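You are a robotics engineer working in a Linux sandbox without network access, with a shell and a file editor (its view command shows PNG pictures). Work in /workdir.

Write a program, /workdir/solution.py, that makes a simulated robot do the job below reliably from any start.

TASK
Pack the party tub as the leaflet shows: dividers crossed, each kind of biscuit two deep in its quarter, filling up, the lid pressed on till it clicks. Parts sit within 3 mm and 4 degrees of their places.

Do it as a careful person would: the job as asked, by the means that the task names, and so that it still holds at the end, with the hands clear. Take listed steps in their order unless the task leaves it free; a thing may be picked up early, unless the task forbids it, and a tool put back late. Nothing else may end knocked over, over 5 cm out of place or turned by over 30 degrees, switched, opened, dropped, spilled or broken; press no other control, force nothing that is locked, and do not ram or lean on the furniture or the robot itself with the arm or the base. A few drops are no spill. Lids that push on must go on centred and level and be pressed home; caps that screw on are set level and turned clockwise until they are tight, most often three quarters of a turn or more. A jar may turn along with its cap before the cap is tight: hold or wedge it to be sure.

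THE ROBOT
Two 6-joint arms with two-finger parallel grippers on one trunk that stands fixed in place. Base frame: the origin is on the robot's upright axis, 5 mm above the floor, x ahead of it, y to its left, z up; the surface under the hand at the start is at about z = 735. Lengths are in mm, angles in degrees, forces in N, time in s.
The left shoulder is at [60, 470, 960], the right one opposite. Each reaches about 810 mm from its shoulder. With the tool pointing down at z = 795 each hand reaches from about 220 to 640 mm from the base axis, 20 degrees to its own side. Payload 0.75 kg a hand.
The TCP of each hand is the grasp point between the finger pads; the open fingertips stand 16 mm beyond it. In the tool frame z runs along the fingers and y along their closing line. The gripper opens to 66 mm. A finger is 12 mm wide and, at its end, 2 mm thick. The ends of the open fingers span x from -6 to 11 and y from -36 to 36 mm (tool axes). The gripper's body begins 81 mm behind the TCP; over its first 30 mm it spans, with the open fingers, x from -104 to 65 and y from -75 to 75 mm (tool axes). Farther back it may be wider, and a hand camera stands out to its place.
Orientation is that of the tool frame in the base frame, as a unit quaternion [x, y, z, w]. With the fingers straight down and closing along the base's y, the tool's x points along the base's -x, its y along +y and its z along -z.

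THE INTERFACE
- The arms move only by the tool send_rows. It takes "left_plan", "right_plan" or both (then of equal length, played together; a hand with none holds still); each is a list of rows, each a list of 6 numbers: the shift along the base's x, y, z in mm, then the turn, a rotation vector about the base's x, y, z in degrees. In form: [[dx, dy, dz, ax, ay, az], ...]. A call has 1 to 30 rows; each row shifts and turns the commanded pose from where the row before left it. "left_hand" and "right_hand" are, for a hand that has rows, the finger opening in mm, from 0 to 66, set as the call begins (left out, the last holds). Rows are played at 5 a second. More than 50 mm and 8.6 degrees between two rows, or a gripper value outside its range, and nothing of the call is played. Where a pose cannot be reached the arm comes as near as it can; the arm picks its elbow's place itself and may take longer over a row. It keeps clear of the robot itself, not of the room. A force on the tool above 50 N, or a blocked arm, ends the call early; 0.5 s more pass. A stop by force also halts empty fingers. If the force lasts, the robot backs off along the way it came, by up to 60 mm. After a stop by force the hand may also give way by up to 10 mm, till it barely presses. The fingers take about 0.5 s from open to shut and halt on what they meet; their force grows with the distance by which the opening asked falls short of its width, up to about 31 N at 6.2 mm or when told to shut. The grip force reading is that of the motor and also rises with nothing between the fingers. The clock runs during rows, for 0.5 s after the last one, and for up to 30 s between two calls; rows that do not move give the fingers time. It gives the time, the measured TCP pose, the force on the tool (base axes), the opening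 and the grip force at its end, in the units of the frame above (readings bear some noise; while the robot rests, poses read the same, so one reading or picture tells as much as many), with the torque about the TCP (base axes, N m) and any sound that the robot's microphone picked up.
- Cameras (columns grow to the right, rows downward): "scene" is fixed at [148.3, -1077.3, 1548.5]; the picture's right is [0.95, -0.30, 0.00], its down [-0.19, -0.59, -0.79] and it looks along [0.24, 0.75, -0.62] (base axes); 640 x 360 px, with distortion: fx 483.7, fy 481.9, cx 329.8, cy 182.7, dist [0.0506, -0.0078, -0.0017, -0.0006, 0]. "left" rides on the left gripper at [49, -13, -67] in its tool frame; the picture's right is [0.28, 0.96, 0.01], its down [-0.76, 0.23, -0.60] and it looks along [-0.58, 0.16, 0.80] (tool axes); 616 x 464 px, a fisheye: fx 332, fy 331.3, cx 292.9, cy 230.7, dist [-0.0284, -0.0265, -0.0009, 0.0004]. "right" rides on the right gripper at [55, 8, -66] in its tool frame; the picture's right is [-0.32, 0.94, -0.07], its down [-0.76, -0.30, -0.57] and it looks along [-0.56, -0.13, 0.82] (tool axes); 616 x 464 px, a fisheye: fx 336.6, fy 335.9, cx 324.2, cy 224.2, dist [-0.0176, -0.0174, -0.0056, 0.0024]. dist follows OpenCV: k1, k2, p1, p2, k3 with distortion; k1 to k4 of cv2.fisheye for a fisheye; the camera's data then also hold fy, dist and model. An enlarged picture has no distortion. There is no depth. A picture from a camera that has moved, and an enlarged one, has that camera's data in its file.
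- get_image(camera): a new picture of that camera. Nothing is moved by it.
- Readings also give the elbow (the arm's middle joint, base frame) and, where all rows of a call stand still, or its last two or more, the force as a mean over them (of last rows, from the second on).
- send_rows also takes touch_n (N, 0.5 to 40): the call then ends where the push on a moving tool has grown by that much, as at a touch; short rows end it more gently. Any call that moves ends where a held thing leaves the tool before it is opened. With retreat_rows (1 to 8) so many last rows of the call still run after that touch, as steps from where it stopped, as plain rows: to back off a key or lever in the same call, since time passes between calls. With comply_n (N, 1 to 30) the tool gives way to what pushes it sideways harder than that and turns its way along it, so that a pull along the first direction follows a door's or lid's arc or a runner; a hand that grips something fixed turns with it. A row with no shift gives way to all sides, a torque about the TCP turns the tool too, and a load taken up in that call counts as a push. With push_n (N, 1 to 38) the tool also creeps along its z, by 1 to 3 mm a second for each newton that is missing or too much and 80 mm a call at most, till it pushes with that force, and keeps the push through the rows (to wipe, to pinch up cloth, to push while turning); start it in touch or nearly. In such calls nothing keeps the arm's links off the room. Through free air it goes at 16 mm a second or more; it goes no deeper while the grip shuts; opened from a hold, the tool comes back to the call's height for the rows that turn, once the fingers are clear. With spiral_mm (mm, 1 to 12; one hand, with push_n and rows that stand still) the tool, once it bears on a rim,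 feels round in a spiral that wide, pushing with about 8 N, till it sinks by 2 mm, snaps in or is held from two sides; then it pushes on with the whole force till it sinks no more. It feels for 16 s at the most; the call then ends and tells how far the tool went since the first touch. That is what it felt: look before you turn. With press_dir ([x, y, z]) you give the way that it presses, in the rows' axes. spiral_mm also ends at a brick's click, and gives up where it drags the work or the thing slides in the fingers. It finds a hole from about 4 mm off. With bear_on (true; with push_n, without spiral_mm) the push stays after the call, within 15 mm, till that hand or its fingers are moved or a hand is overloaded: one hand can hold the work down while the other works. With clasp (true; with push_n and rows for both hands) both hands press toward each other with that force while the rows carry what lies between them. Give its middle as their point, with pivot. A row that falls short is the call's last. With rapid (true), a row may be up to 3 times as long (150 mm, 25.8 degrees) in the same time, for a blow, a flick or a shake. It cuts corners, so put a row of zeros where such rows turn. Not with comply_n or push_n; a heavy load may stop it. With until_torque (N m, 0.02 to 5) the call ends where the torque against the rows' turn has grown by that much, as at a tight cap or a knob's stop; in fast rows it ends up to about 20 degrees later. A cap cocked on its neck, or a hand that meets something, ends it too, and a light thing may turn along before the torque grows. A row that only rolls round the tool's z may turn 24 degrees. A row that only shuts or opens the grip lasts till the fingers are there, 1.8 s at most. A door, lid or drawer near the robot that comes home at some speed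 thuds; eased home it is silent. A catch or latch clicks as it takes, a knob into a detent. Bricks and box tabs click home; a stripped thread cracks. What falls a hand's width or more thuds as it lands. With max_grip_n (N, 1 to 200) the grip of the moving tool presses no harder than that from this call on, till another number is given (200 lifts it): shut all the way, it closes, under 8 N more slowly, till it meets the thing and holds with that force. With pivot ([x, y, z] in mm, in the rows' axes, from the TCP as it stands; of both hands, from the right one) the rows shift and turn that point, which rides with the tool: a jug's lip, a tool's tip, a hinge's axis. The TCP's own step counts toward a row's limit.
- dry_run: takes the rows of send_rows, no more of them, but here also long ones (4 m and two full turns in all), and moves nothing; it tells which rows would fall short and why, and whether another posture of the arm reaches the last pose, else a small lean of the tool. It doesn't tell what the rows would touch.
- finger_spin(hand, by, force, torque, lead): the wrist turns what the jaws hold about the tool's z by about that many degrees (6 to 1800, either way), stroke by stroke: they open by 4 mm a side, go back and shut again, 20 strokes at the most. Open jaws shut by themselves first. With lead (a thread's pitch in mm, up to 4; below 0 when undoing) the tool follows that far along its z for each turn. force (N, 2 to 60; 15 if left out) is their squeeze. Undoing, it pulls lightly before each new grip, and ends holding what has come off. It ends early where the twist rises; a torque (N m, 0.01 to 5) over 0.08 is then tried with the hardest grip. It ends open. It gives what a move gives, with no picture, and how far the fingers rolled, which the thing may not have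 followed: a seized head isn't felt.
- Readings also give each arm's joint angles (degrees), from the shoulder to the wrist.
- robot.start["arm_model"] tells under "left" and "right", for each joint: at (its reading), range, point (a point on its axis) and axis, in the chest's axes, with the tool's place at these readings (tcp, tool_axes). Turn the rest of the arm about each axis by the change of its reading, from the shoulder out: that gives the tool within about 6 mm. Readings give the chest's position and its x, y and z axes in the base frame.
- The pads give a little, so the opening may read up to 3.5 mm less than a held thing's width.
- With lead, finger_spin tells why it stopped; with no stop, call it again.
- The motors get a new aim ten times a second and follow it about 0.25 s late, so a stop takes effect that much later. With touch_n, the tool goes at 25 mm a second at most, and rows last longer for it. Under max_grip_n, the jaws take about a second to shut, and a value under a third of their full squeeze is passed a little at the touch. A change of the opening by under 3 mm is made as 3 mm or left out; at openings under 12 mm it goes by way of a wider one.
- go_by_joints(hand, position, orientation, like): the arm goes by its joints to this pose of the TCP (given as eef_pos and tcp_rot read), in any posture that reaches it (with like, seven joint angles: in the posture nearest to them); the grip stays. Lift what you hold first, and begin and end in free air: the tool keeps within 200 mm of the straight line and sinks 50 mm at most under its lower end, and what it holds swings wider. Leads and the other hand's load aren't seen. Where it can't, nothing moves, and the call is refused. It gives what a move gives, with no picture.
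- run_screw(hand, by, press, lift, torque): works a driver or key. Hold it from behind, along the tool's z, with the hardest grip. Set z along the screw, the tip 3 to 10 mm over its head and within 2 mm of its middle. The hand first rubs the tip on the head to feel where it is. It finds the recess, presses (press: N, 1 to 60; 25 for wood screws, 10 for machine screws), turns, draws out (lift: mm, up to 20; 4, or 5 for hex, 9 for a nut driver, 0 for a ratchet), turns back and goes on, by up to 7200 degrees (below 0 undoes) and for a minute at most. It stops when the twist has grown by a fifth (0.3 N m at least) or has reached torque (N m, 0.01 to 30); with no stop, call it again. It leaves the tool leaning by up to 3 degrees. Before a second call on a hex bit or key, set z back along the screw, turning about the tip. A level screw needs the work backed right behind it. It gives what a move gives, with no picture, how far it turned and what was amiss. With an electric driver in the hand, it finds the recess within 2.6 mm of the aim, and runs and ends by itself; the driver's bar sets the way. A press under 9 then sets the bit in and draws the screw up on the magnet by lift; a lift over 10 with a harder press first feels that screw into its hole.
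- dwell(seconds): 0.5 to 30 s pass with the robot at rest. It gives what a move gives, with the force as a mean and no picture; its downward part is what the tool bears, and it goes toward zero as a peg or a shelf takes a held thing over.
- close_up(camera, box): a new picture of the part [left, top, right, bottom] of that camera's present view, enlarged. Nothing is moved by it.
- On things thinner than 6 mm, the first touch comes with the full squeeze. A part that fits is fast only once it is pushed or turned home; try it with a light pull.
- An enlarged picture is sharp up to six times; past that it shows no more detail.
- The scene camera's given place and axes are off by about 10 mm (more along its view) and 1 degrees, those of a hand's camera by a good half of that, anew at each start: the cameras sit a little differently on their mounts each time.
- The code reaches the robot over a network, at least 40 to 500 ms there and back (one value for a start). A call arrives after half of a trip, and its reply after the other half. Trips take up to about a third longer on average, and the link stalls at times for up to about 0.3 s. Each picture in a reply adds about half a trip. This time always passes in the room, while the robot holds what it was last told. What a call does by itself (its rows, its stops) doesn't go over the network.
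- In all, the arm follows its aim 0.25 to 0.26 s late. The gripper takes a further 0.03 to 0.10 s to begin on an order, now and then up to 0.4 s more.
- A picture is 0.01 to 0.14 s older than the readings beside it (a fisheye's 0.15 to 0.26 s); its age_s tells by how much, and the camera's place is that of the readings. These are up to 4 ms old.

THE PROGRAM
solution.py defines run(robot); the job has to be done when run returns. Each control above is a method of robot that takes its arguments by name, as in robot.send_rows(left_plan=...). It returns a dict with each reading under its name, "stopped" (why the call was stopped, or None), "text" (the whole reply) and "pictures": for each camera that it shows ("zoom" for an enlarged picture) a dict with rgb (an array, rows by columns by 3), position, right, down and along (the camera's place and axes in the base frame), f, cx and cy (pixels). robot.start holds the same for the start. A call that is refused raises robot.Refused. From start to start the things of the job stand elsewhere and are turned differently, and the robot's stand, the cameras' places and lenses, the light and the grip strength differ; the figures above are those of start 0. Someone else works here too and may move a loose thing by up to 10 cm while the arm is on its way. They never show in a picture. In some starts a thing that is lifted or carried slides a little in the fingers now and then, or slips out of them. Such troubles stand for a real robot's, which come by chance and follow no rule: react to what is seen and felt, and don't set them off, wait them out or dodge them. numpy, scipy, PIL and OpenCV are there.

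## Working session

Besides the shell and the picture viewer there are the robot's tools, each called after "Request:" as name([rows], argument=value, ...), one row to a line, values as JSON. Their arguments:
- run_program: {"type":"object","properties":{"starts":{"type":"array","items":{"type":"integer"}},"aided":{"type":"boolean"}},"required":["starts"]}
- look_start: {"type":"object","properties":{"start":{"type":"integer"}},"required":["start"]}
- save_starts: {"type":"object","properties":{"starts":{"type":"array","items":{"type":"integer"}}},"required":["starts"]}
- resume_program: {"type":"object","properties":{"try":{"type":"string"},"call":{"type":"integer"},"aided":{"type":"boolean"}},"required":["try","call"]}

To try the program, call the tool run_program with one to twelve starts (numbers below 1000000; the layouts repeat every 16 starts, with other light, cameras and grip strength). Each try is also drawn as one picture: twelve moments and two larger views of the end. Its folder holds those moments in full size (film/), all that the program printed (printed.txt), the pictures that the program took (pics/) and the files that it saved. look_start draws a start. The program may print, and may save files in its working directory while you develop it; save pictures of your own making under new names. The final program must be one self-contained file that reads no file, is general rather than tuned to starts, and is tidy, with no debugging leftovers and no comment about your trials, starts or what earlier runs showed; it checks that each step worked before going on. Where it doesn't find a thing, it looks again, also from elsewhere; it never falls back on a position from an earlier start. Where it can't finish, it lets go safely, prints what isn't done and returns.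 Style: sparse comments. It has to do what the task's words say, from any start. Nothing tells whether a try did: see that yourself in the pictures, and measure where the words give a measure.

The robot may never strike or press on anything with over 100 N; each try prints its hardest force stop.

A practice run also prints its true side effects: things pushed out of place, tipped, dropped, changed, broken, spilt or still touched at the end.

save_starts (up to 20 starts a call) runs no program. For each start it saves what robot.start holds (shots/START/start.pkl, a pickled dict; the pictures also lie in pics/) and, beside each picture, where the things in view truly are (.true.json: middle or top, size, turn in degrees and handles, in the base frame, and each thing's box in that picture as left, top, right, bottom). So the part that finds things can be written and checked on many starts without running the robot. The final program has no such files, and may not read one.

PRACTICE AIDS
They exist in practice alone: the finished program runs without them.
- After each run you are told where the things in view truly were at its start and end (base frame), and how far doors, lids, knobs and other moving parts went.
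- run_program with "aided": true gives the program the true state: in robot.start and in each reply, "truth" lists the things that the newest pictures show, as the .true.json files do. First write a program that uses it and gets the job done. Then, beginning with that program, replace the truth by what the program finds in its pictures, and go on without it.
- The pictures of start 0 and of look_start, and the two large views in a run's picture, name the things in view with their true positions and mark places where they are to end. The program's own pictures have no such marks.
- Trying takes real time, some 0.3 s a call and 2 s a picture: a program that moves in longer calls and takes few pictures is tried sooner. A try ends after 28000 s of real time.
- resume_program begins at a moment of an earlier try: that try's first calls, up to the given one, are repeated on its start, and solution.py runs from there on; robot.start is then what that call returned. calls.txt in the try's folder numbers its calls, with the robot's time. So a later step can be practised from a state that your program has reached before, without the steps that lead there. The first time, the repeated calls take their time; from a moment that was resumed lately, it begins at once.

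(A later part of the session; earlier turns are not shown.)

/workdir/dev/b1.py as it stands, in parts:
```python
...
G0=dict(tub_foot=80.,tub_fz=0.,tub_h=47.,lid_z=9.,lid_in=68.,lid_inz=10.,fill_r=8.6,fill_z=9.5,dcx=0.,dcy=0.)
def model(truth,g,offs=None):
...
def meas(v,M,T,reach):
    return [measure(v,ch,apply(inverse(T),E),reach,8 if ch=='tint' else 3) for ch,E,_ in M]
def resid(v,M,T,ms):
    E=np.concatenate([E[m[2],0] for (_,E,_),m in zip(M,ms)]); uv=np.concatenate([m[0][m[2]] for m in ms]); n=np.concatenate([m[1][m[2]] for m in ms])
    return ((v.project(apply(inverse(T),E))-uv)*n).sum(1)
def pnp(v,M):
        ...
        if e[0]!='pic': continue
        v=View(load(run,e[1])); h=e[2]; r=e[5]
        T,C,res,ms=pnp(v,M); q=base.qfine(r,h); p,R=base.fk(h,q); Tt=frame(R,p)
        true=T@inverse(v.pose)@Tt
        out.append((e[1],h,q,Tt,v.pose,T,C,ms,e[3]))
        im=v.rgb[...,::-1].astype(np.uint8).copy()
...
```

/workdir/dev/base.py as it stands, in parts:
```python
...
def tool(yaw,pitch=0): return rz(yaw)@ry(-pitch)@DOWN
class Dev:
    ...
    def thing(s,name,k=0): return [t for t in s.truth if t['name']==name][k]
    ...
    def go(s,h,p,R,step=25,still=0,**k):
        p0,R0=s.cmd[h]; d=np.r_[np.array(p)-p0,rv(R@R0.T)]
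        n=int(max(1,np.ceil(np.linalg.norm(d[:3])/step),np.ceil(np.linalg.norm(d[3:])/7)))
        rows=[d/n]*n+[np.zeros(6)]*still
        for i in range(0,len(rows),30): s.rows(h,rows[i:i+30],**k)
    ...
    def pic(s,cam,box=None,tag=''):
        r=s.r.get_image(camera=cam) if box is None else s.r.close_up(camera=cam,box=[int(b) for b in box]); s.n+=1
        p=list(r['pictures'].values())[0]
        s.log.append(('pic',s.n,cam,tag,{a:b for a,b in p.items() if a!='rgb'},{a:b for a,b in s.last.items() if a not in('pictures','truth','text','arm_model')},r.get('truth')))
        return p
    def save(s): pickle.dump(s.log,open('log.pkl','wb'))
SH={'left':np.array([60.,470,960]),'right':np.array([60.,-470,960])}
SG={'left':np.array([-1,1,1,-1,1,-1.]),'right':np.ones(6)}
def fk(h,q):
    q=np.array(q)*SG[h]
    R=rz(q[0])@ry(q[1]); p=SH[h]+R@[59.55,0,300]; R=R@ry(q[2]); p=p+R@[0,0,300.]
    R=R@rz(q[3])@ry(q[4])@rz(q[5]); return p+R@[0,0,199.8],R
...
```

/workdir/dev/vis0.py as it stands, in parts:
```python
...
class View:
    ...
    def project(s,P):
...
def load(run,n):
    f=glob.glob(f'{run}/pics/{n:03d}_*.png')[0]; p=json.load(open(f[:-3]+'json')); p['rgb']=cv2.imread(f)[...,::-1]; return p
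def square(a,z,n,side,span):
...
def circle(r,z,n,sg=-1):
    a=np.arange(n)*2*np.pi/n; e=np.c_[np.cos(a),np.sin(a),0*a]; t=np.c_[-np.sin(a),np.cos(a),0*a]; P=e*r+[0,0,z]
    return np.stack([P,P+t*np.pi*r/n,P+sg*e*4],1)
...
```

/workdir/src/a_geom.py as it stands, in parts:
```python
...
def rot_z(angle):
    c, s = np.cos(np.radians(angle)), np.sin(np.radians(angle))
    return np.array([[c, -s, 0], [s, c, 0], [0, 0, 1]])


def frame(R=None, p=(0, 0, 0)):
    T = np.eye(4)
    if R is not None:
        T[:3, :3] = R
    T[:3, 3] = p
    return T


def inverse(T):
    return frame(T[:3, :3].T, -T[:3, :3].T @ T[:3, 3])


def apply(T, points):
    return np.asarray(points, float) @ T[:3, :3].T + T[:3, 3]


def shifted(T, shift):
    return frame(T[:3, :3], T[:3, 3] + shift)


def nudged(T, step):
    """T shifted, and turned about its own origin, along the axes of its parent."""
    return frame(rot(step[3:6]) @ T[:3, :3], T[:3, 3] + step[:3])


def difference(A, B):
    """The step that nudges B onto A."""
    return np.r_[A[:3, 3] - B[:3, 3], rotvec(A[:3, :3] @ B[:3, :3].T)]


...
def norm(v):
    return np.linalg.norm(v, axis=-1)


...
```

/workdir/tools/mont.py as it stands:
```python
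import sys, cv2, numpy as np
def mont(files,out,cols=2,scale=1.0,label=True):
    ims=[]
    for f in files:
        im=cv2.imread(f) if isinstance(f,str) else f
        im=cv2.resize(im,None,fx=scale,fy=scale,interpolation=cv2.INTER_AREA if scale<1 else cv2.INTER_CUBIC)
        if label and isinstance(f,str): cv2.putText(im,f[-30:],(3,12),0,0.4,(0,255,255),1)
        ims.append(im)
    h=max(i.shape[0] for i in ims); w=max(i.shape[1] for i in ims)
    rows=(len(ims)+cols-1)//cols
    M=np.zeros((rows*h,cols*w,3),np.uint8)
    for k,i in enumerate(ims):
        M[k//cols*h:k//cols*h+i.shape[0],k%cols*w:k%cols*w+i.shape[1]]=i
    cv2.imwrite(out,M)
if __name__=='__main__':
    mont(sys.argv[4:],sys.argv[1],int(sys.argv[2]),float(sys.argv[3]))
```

```bash
cd /workdir; python3 - <<'E'
s=open('dev/vis0.py').read()
s=s.replace("f=glob.glob(f'{run}/pics/{n:03d}_*.png')[0];","f=sorted(glob.glob(f'{run}/pics/*.png'),key=lambda f:int(f.split('/')[-1].split('_')[0]))[3+n];")
open('dev/vis0.py','w').write(s)
s=open('dev/b1.py').read()
s=s.replace("load(run,e[1])","load(run,len(out))").replace("out.append((e[1],","out.append((len(out),")
open('dev/b1.py','w').write(s)
E
ls runs/007_start12/pics/*.png | wc -l; time python3 dev/b1.py runs/007*
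```

```text
45
r [ 54   9  97   0  74  54] [-12.57  -1.23  -1.00   2.20   0.47  -3.12] 163 0.89 0.29
r [ 54   7  98   0  75  53] [-13.22  -0.95  -1.20   2.20   0.34  -3.03] 159 0.74 0.29
r [ 40  34  77  13  86  37] [-0.67  2.28  4.58  1.48  2.07 -3.49] 106 0.30 0.32
r [ 39  31  77  13  87  37] [-0.60  2.19  4.42  1.58  2.18 -3.40] 121 0.32 0.34
r [  46   15  103    1   64    1] [ 1.17 -0.59  5.11  1.46  4.16 -4.33] 58 0.39 0.63
r [  46   13  104    1   64    0] [-4.20 -1.62  6.00  2.04  2.92 -3.93] 65 0.38 0.62
r [ 48  25  88  -6  78 -41] [-1.15 -1.54  1.68  0.84  2.23 -3.47] 65 0.34 0.48
r [ 47  23  88  -6  78 -41] [-1.13 -1.39  1.42  0.94  2.29 -3.39] 67 0.33 0.51
r [ 44  21  92  10  69  86] [ 6.26  0.61  5.22  2.60  4.49 -3.82] 111 0.80 0.52
r [ 44  18  93  10  70  86] [ 4.98  0.23  4.88  2.68  4.00 -3.69] 107 0.66 0.49
r [ 51  26  83  -1  72 132] [ 0.15 -6.35  1.73  3.02  1.92 -3.61] 112 0.51 0.36
r [ 51  24  84  -1  73 131] [-0.49 -6.88  1.59  3.13  1.87 -3.53] 116 0.47 0.35
r [ 68   2 113 -16  61  75] [-9.46 -5.31 -4.40  1.95  1.43 -3.06] 148 0.66 0.23
r [ 68   0 113 -16  62  75] [-9.45 -5.14 -4.28  1.98  1.59 -3.01] 154 0.59 0.23
r [ 13  -3 122   3  71  13] [-1.48  0.13 -1.62  3.70  0.95 -3.92] 116 0.49 0.42
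r [ 13  -5 123   3  71  12] [-1.91  0.23 -1.93  3.76  0.81 -3.90] 113 0.55 0.41
r [ 24  -8 128   0  60  84] [-1.91  2.56 -1.12  3.18  0.78 -3.99] 77 0.54 0.66
r [ 24  -9 129   0  60  84] [-1.98  3.12 -0.91  3.20  0.77 -3.91] 76 0.48 0.67
r [ 24  -3 119  -1  65 125] [-1.90  1.64 -0.97  3.27  0.21 -3.67] 76 0.60 0.77
r [ 24  -5 120  -1  65 125] [-2.34  2.04 -1.19  3.25  0.12 -3.61] 76 0.70 0.88
r [  6 -13 129   1  65 -55] [-4.34  1.96 -3.85  2.98 -0.42 -4.13] 102 0.46 0.60
r [  5 -15 130   1  66 -55] [-4.25  1.57 -5.32  3.24 -0.57 -3.99] 101 0.40 0.54
r [ 61  36  64   1  72   1] [-6.32 -1.69 -2.46  0.92  1.15 -2.78] 93 0.70 0.58
r [ 61  33  64   1  73   0] [-9.43 -0.81 -3.16  0.86  0.48 -2.71] 92 0.75 0.63
r [ 74  17  98 -18  46  44] [-5.14 -0.04 -6.62  0.25  1.77 -4.06] 88 0.78 0.38
r [ 74  15  99 -18  47  43] [-6.85 -3.30 -8.78  0.94  1.18 -3.42] 74 0.54 0.51
l [ 57  21  84   0  76  57] [-11.84  -0.70  -0.09  -1.72   0.48   2.44] 104 0.53 0.51
l [ 56  18  85   0  77  56] [-13.37  -0.51  -1.01  -1.87   0.17   2.42] 115 0.52 0.49
l [ 43  44  57  14  95  43] [-5.36 -0.06  5.01 -1.84  1.80  1.65] 88 0.47 0.51
l [ 43  41  58  14  95  43] [-5.68  0.31  4.63 -1.98  1.64  1.60] 94 0.58 0.60
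l [49 22 91  1 68 -1] [-5.93  3.00  1.12 -1.93  1.08  2.52] 96 0.54 0.54
l [49 20 92  1 69 -1] [-6.05  2.94  1.39 -1.88  1.19  2.44] 98 0.49 0.50
l [ 45  24  87   1  72 -45] [-0.06  4.16  0.84 -2.07  1.80  2.12] 177 0.55 0.35
l [ 45  22  87   1  73 -46] [ 0.64  4.07  0.81 -2.07  2.08  2.05] 175 0.49 0.36
l [ 45  -9 128   6  43 -14] [-5.50  2.66  0.54 -1.98  1.12  2.68] 92 0.64 0.55
l [ 45 -11 129   7  42 -15] [-6.65  2.76 -1.06 -2.13  0.62  2.44] 92 0.76 0.60
l [56 29 78 -1 74 87] [-9.76 -3.34 -0.03 -1.36  0.66  2.15] 94 0.46 0.49
l [56 27 79 -1 75 86] [-10.82  -3.07  -0.60  -1.51   0.46   2.00] 93 0.44 0.55
l [ 44  31  76   1  77 -86] [ 4.03  2.44 -0.07 -2.00  2.29  2.05] 125 0.45 0.53
l [ 43  28  77   1  77 -87] [ 2.07  2.88 -0.45 -2.22  1.72  1.99] 128 0.51 0.48
l [66 31 75 -1 56  6] [-4.70  9.31  0.51 -2.56  1.83  1.11] 147 0.66 0.30
l [66 29 76 -2 56  6] [-1.35  8.00  0.50 -2.28  2.50  1.41] 151 0.91 0.39
real	0m40.441s
user	0m40.360s
sys	0m0.156s
```

```bash
cd /workdir; cat > dev/b2.py <<'E'
from b1 import *
keys=['tub_foot','tub_fz','tub_h','lid_z','lid_in','lid_inz','fill_r','fill_z']
for run in sys.argv[1:]:
    out=pickle.load(open(run+'/pnp.pkl','rb')); truth=pickle.load(open(run+'/truth.pkl','rb'))
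    V=[View(load(run,o[0])) for o in out]; Ts=[o[5] for o in out]
    g=np.r_[[G0[k] for k in keys],np.zeros(6)]; g0=g.copy()
    def mk(g): return model(truth,dict(zip(keys,g)),{'party tub':np.r_[g[-6:-4],0,g[-4]],'tub lid':np.r_[g[-3:-1],0,g[-1]]})
    for reach in(10,10,8,8,6,4,3,3,2,2):
        M=mk(g); Md=[mk(g+1e-3*e) for e in np.eye(len(g))]
        W=np.r_[[.01]*len(keys),[3]*6]; H=np.diag(W**2); b=W**2*(g-g0); st=[]; rs=[]
        for v,T in zip(V,Ts):
            ms=meas(v,M,T,reach); r=resid(v,M,T,ms); w=1/np.sqrt(1+(r/(reach/4))**2); rs.append(r)
            Jc=np.array([resid(v,M,nudged(T,e*1e-3),ms)-r for e in np.eye(6)]).T*1e3*w[:,None]
            Jg=np.array([resid(v,m,T,ms)-r for m in Md]).T*1e3*w[:,None]; r=r*w
            Ai=np.linalg.inv(Jc.T@Jc+1e-4*np.eye(6)); Bm=Jc.T@Jg
            H+=Jg.T@Jg-Bm.T@Ai@Bm; b+=Jg.T@r-Bm.T@Ai@Jc.T@r; st.append((Ai,Bm,Jc.T@r))
        dg=-np.linalg.solve(H,b); g+=dg
        Ts=[nudged(T,-Ai@(c+Bm@dg)) for T,(Ai,Bm,c) in zip(Ts,st)]
    print(dict(zip(keys,np.round(g,2).tolist())),g[-6:],np.median(abs(np.concatenate(rs))))
    out=[(*o[:5],T,s[0],None,o[8]) for o,T,s in zip(out,Ts,st)]; pickle.dump(out,open(run+'/pnp2.pkl','wb'))
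    for o,r in list(zip(out,rs))[::2]: print(o[1][0],np.round(o[2]).astype(int),difference(o[5]@inverse(o[4])@o[3],o[3]),len(r),'%.2f'%np.median(abs(r)))
    ims=[]
    for v,T in list(zip(V,Ts))[::10][:4]:
        im=v.rgb[...,::-1].astype(np.uint8).copy()
        for _,E,_ in M:
            for u in v.project(apply(inverse(T),E[:,0])):
                if abs(u).max()<999: cv2.circle(im,tuple(int(round(a)) for a in u),1,(0,255,0),-1)
        ims.append(im)
    mont(ims,'view/a.png',2,1)
E
time python3 dev/b2.py runs/007*
```

```text
{'tub_foot': 75.22, 'tub_fz': 1.39, 'tub_h': 46.41, 'lid_z': 9.06, 'lid_in': 68.85, 'lid_inz': 9.76, 'fill_r': 8.66, 'fill_z': 9.51} [-0.24 -1.10 -0.37  0.03 -0.08 -0.26] 0.3568695783614925
r [ 54   9  97   0  74  54] [-6.03 -1.43  0.43  2.22  2.04 -3.24] 174 0.27
r [ 40  34  77  13  86  37] [-1.39  0.18  4.17  1.91  1.93 -3.61] 139 0.33
r [  46   15  103    1   64    1] [-3.76 -3.05  1.46  1.90  2.11 -3.89] 78 0.26
r [ 48  25  88  -6  78 -41] [-2.32 -3.76  0.78  1.34  1.95 -3.64] 90 0.40
r [ 44  21  92  10  69  86] [-0.91 -0.01  3.32  2.60  2.01 -3.76] 130 0.32
r [ 51  26  83  -1  72 132] [-0.65 -2.22  0.91  2.60  1.65 -3.58] 129 0.29
r [ 68   2 113 -16  61  75] [-8.65 -5.27 -3.79  1.95  1.82 -3.13] 160 0.40
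r [ 13  -3 122   3  71  13] [-2.78  3.29 -0.14  2.84  0.66 -4.16] 116 0.25
r [ 24  -8 128   0  60  84] [-1.48  3.17 -0.31  3.08  0.83 -4.21] 76 0.24
r [ 24  -3 119  -1  65 125] [-1.62  2.75 -0.43  3.03  0.17 -3.99] 77 0.16
r [  6 -13 129   1  65 -55] [-1.41  3.98 -0.45  2.17  0.59 -4.37] 102 0.33
r [ 61  36  64   1  72   1] [-2.82 -2.05  1.01  0.76  2.70 -3.17] 94 0.71
r [ 74  17  98 -18  46  44] [ -3.77  -5.32 -10.44   1.66   1.43  -3.25] 81 0.65
l [ 57  21  84   0  76  57] [-9.61  0.63  0.77 -1.96  1.15  2.09] 103 0.49
l [ 43  44  57  14  95  43] [-6.53  0.47  5.32 -2.04  1.39  1.69] 95 0.44
l [49 22 91  1 68 -1] [-5.69  2.64  1.51 -1.78  1.19  2.46] 98 0.54
l [ 45  24  87   1  72 -45] [-0.70  4.35  0.74 -2.14  1.57  2.08] 186 0.46
l [ 45  -9 128   6  43 -14] [-3.97  2.97  0.72 -2.04  1.49  2.56] 93 0.62
l [56 29 78 -1 74 87] [-10.10  -2.51   0.57  -1.65   0.62   2.09] 95 0.43
l [ 44  31  76   1  77 -86] [ 3.56  2.68 -0.21 -2.10  2.13  2.05] 125 0.42
l [66 31 75 -1 56  6] [-4.65  7.71 -0.41 -2.28  1.61  1.38] 148 0.49
{'tub_foot': 74.98, 'tub_fz': 2.01, 'tub_h': 46.56, 'lid_z': 9.55, 'lid_in': 68.83, 'lid_inz': 10.5, 'fill_r': 8.55, 'fill_z': 7.77} [ 0.02 -1.20 -0.01  0.23 -0.19  0.27] 0.3080912232398974
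r [ 63  19  85   0  77  63] [ 4.00  6.30  8.99  0.47  1.41 -0.55] 118 0.19
r [ 48  40  66  15  88  47] [ 5.71  7.35  7.74  0.33  1.49 -0.55] 144 0.32
r [ 56  22  93   1  66  11] [-3.99  4.81  8.88  0.58  1.22 -0.57] 101 0.14
r [ 57  33  75  -4  83 -32] [-7.39  0.86  9.12  0.16  1.34 -0.64] 88 0.25
r [ 54  28  81   9  71  97] [ 7.93  1.69  8.50  0.89  0.81 -0.51] 133 0.25
r [ 60  36  68  -1  78 141] [ 8.92 -2.80  9.20  0.75  0.68 -0.56] 93 0.23
r [ 77  14  98 -16  66  82] [-3.31  4.52  7.54  0.79  0.31 -0.63] 139 0.26
r [ 26  16  99   5  75  25] [ 1.73  6.91  6.26  0.95  0.50 -0.79] 109 0.24
r [ 34  13 103  -1  64  95] [ 6.47  1.12  6.38  0.96  0.14 -0.75] 70 0.11
r [ 34  19  91  -1  71 134] [ 6.04 -5.41  7.80  1.04 -0.03 -0.69] 91 0.21
r [ 22   5 110   2  66 -38] [-10.00   3.92   3.92   1.05  -0.24  -0.63] 77 0.17
r [ 82  37  66 -18  60  49] [-7.41  7.87  5.84 -0.13  0.26 -1.28] 76 0.28
l [ 52  -1 113   0  68  52] [-7.07  0.57 15.55 -1.79  1.65  4.99] 120 0.56
l [ 36  23  93  12  81  33] [-0.03 -4.69 19.00 -0.09  1.42  4.83] 97 0.43
l [ 42   3 118   1  60  -8] [-8.78  0.52 16.35 -0.03  1.70  5.69] 70 0.65
l [ 36   5 114   1  63 -54] [-7.73  9.87 15.82 -1.11  1.11  5.23] 174 0.53
l [ 52   8 109  -1  63  82] [-1.07 -6.29 17.25 -0.98  2.02  5.52] 93 0.51
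l [ 35  11 106   1  65 -96] [ 0.28 11.51 15.22 -0.78  1.65  5.10] 154 0.63
l [ 65  15 100  -2  46   6] [-13.95  15.60  10.91  -1.85   1.69   4.11] 146 0.68
real	0m6.397s
user	0m6.082s
sys	0m0.516s
```

```bash
cd /workdir; cat > dev/b3.py <<'E'
from b1 import *
from scipy.optimize import least_squares
def grav(q):
    a=np.radians([q[1]+11.2,q[1]+q[2],q[1]+q[2]+q[4]]); return np.sin(a)
def true_pose(h,q,x,mode):
    s=grav(q); dq=np.zeros(6)
    if 'j' in mode: dq=dq+x[:6]
    if 's' in mode: dq[1]+=x[15]*(s[0]+.6*s[1]-1); dq[2]+=x[16]*(s[1]-1); dq[4]+=x[17]*s[2]
    p,R=base.fk(h,q+dq); T=frame(R,p)
    if 'p' in mode: T=frame(R,base.fk(h,q+dq-x[:6])[0])
    if 'b' in mode: T=shifted(T,x[12:15])
    if 'r' in mode: T=nudged(T,np.r_[0,0,0,x[18:21]])
    if 'w' in mode: T=shifted(T,rot_z(q[0]*base.SG[h][0])@x[21:24])
    return T@nudged(np.eye(4),x[6:12])
for run in sys.argv[1:]:
  out=[o for o in pickle.load(open(run+'/pnp2.pkl','rb')) if o[1]=='right'][:22]
  for mode in('j','js','jb','jbs','br','brs','jpb','jpbs','jbsrw'):
    def f(x): return np.concatenate([difference(true_pose(o[1],o[2],x,mode),o[5]@inverse(o[4])@o[3])*[1,1,1,4,4,4] for o in out]+[x*.1])
    s=least_squares(f,np.zeros(24)); r=s.fun[:-24].reshape(-1,6)/[1,1,1,4,4,4]
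    print(mode,r.std(0),'dq',s.x[:6],'cam',s.x[6:12].round(1),'b',s.x[12:15],'s',s.x[15:18])
E
time python3 dev/b3.py runs/007*
```

```text
j [ 1.86  1.09  0.54  0.15  0.34  0.21] dq [-1.19 -0.58  1.08  2.85 -0.88  0.70] cam [ 1.70  0.10 -1.60 -0.30  0.40  0.70] b [ 0.00  0.00  0.00] s [ 0.00  0.00  0.00]
js [ 1.48  1.05  0.61  0.16  0.37  0.20] dq [-1.19 -0.55  1.72  2.86 -1.22  0.69] cam [ 1.80  0.20 -3.10 -0.30  0.40  0.70] b [ 0.00 -0.00  0.00] s [-0.47  4.95 -0.47]
jb [ 1.02  1.07  0.49  0.19  0.33  0.20] dq [-0.54 -0.92  1.16  2.89 -0.62  1.02] cam [ 2.00  0.80 -5.80 -0.40  0.40  1.00] b [ 3.55 -3.15 -6.15] s [ 0.00  0.00  0.00]
jbs [ 0.96  0.96  0.46  0.20  0.33  0.20] dq [-0.60 -1.01  1.41  2.90 -0.66  0.99] cam [ 2.00  0.80 -7.10 -0.30  0.40  1.00] b [ 3.53 -2.60 -7.55] s [-0.01  1.95 -0.71]
br [ 1.32  3.23  1.78  0.28  0.62  0.39] dq [ 0.00  0.00  0.00  0.00  0.00  0.00] cam [ 2.20  0.50 -7.20 -0.10  0.60 -0.30] b [-2.27 -0.52 -6.87] s [ 0.00 -0.00  0.00]
brs [ 1.34  3.20  1.99  0.27  0.58  0.39] dq [ 0.00  0.00  0.00  0.00  0.00  0.00] cam [ 2.30  0.50 -7.10 -0.10  0.60 -0.40] b [-2.19 -0.49 -6.68] s [ 0.21 -0.23  0.16]
jpb [ 1.42  3.22  1.79  0.14  0.32  0.23] dq [-1.27 -0.08 -0.08  2.76 -0.25  0.69] cam [ 2.20  0.50 -6.40 -0.30  0.50  0.70] b [-2.24 -0.53 -6.07] s [ 0.00  0.00  0.00]
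jpbs [ 1.53  3.21  1.33  0.17  0.32  0.22] dq [-1.25 -0.12 -0.12  2.79 -0.36  0.70] cam [ 2.10  0.50 -7.80 -0.30  0.50  0.70] b [-1.88 -0.18 -6.82] s [-0.51 -0.91 -0.71]
jbsrw [ 0.83  0.55  0.56  0.11  0.25  0.23] dq [-1.58 -1.01  1.61  2.48 -0.49  0.48] cam [ 1.70  0.60 -3.10 -0.30  0.50  0.50] b [ 2.07 -5.80 -1.19] s [ 0.19  0.92 -0.94]
j [ 1.14  0.49  1.33  0.24  0.39  0.13] dq [-0.50 -0.49  0.84  0.92 -0.44 -0.10] cam [-1.90  8.40 -8.30 -0.20  0.30 -0.10] b [ 0.00  0.00  0.00] s [ 0.00  0.00  0.00]
js [ 1.11  0.74  1.20  0.18  0.38  0.13] dq [-0.51 -0.40  0.88  0.99 -0.76 -0.11] cam [-2.10  8.30 -9.50 -0.10  0.20 -0.10] b [-0.00 -0.00 -0.00] s [-0.10 -1.51 -2.00]
jb [ 1.06  0.57  1.08  0.24  0.38  0.10] dq [-0.45 -1.05  0.64  0.89  0.33 -0.05] cam [ -1.60   8.60 -12.60  -0.20   0.30  -0.10] b [ 0.99  0.61 -9.62] s [ 0.00  0.00  0.00]
jbs [ 1.02  0.70  1.02  0.15  0.32  0.12] dq [-0.39 -1.37  0.60  0.97  0.36 -0.04] cam [ -1.80   8.50 -14.80  -0.10   0.20  -0.00] b [  1.97   0.81 -13.42] s [ 0.49 -2.25 -2.42]
br [ 1.49  0.95  1.55  0.24  0.49  0.13] dq [ 0.00  0.00  0.00  0.00  0.00  0.00] cam [ -1.80   8.50 -10.90  -0.20   0.30   0.20] b [-0.93 -2.18 -3.02] s [-0.00 -0.00  0.00]
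brs [ 1.20  1.06  1.18  0.24  0.54  0.12] dq [ 0.00  0.00  0.00  0.00  0.00  0.00] cam [ -1.90   8.50 -12.70  -0.10   0.20  -0.00] b [-0.38 -1.44 -4.25] s [-0.18 -2.39 -1.54]
jpb [ 1.47  0.97  1.56  0.16  0.39  0.10] dq [ 0.70 -0.29 -0.29  1.02  0.52  0.50] cam [ -1.80   8.50 -11.20  -0.20   0.20   0.50] b [-0.94 -2.18 -3.23] s [ 0.00  0.00  0.00]
jpbs [ 1.01  1.12  1.04  0.18  0.40  0.11] dq [ 0.38 -0.34 -0.34  1.07  0.28  0.33] cam [ -2.00   8.40 -13.70  -0.10   0.10   0.30] b [-0.01 -0.97 -4.85] s [-0.24 -4.14 -2.16]
jbsrw [ 1.05  0.63  0.87  0.16  0.28  0.11] dq [-1.02 -2.70  1.80  0.92  0.29 -0.04] cam [-2.10  8.20 -9.70 -0.10  0.20 -0.00] b [-0.11 -1.59 -6.03] s [ 1.18 -2.08 -2.04]
real	0m10.087s
user	0m10.219s
sys	0m0.052s
```

```bash
cd /workdir
python3 - <<'E'
import sys; sys.path.insert(0,'dev')
from vis0 import *
for h in('left','right'):
    A=[]
    for i in range(16):
        s=pickle.load(open(f'shots/{i}/start.pkl','rb')); p=s['pictures'][h]
        T=frame(Rotation.from_quat(s[h+'_tcp_rot']).as_matrix(),s[h+'_eef_pos']); M=inverse(T)@View(p).pose
        A.append(np.r_[M[:3,3],M[:3,2],M[:3,0],p['f'],p['cx'],p['cy'],p['rgb'].shape[:2]])
    print(np.min(A,0),np.max(A,0),sep='\n')
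E
cat > dev/e5.py <<'E'
def run(robot):
    d=Dev(robot); pickle.dump(d.truth,open('truth.pkl','wb'))
    tub=d.thing('party tub'); z0=tub['foot_top_z'][0]
    def over(h,c,height,yaw,pit,tag,zoom=True,**k):
        R=tool(yaw,pit); p=np.array([c[0],c[1],z0+height])
        while np.linalg.norm(p-R[:,2]*200-SH[h])>590: p[:2]+=(SH[h]-p)[:2]*.01
        d.go(h,p,R,step=35,still=3,**k); d.pic(h,tag=tag)
        if zoom: d.pic(h,[110,0,510,340],tag=tag+'z')
    d.go('left',[340,330,1010],tool(0,-15),step=40,still=2); d.pic('left',tag='survey')
    for y in(-80,-260,-440,-620):
        d.go('right',[340,y,1010],tool(0,-15),step=40,still=2); d.pic('right',tag='survey')
    d.pic('scene',tag='scene')
    d.go('left',[340,110,1010],tool(0,-15),step=40,still=2); d.pic('left',tag='survey')
    B=sorted([t['centre'] for t in d.truth if t['name'].endswith('biscuit')],key=lambda c:-c[1])
    over('left',B[0],80,-45,0,'bisc'); over('left',B[3],70,-70,15,'bisc')
    d.go('left',[300,330,1000],tool(0,0),step=40)
    a,b=d.thing('tub divider'),d.thing('tub divider',1)
    ya=(a['yaw']+90)%180-90; yb=(b['yaw']+90)%180-90; m=(np.array(a['centre'])+b['centre'])/2
    over('right',m+[0,-30,0],150,(ya+yb)/2-90,0,'divx')
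    over('right',a['centre'],110,ya,0,'div0',right_hand=36)
    over('right',b['centre'],100,yb,0,'div1',right_hand=18)
    over('right',d.thing('tub lid')['centre'],110,0,0,'lid',right_hand=50)
    over('right',tub['centre'],110,(tub['yaw']+45)%90+45,0,'tub',right_hand=4)
    d.go('right',[370,min(tub['centre'][1]-60,-100),980],tool(0,35),step=35,still=3,right_hand=66); d.pic('right',tag='leaf')
    d.save()
E
cat dev/base.py dev/e5.py > solution.py
```

```text
[ 41.39 -18.43 -66.80  -0.65   0.09   0.75   0.15   0.93  -0.08 326.10 292.90 218.10 464.00 616.00]
[ 56.64  -4.35 -60.91  -0.50   0.22   0.85   0.36   0.99   0.05 357.30 326.50 239.50 464.00 616.00]
[ 46.80   7.94 -67.47  -0.65  -0.23   0.75  -0.37   0.93  -0.08 321.20 294.70 218.10 464.00 616.00]
[ 56.71  19.63 -63.02  -0.52  -0.08   0.85  -0.18   0.98   0.03 367.70 326.00 239.20 464.00 616.00]
```

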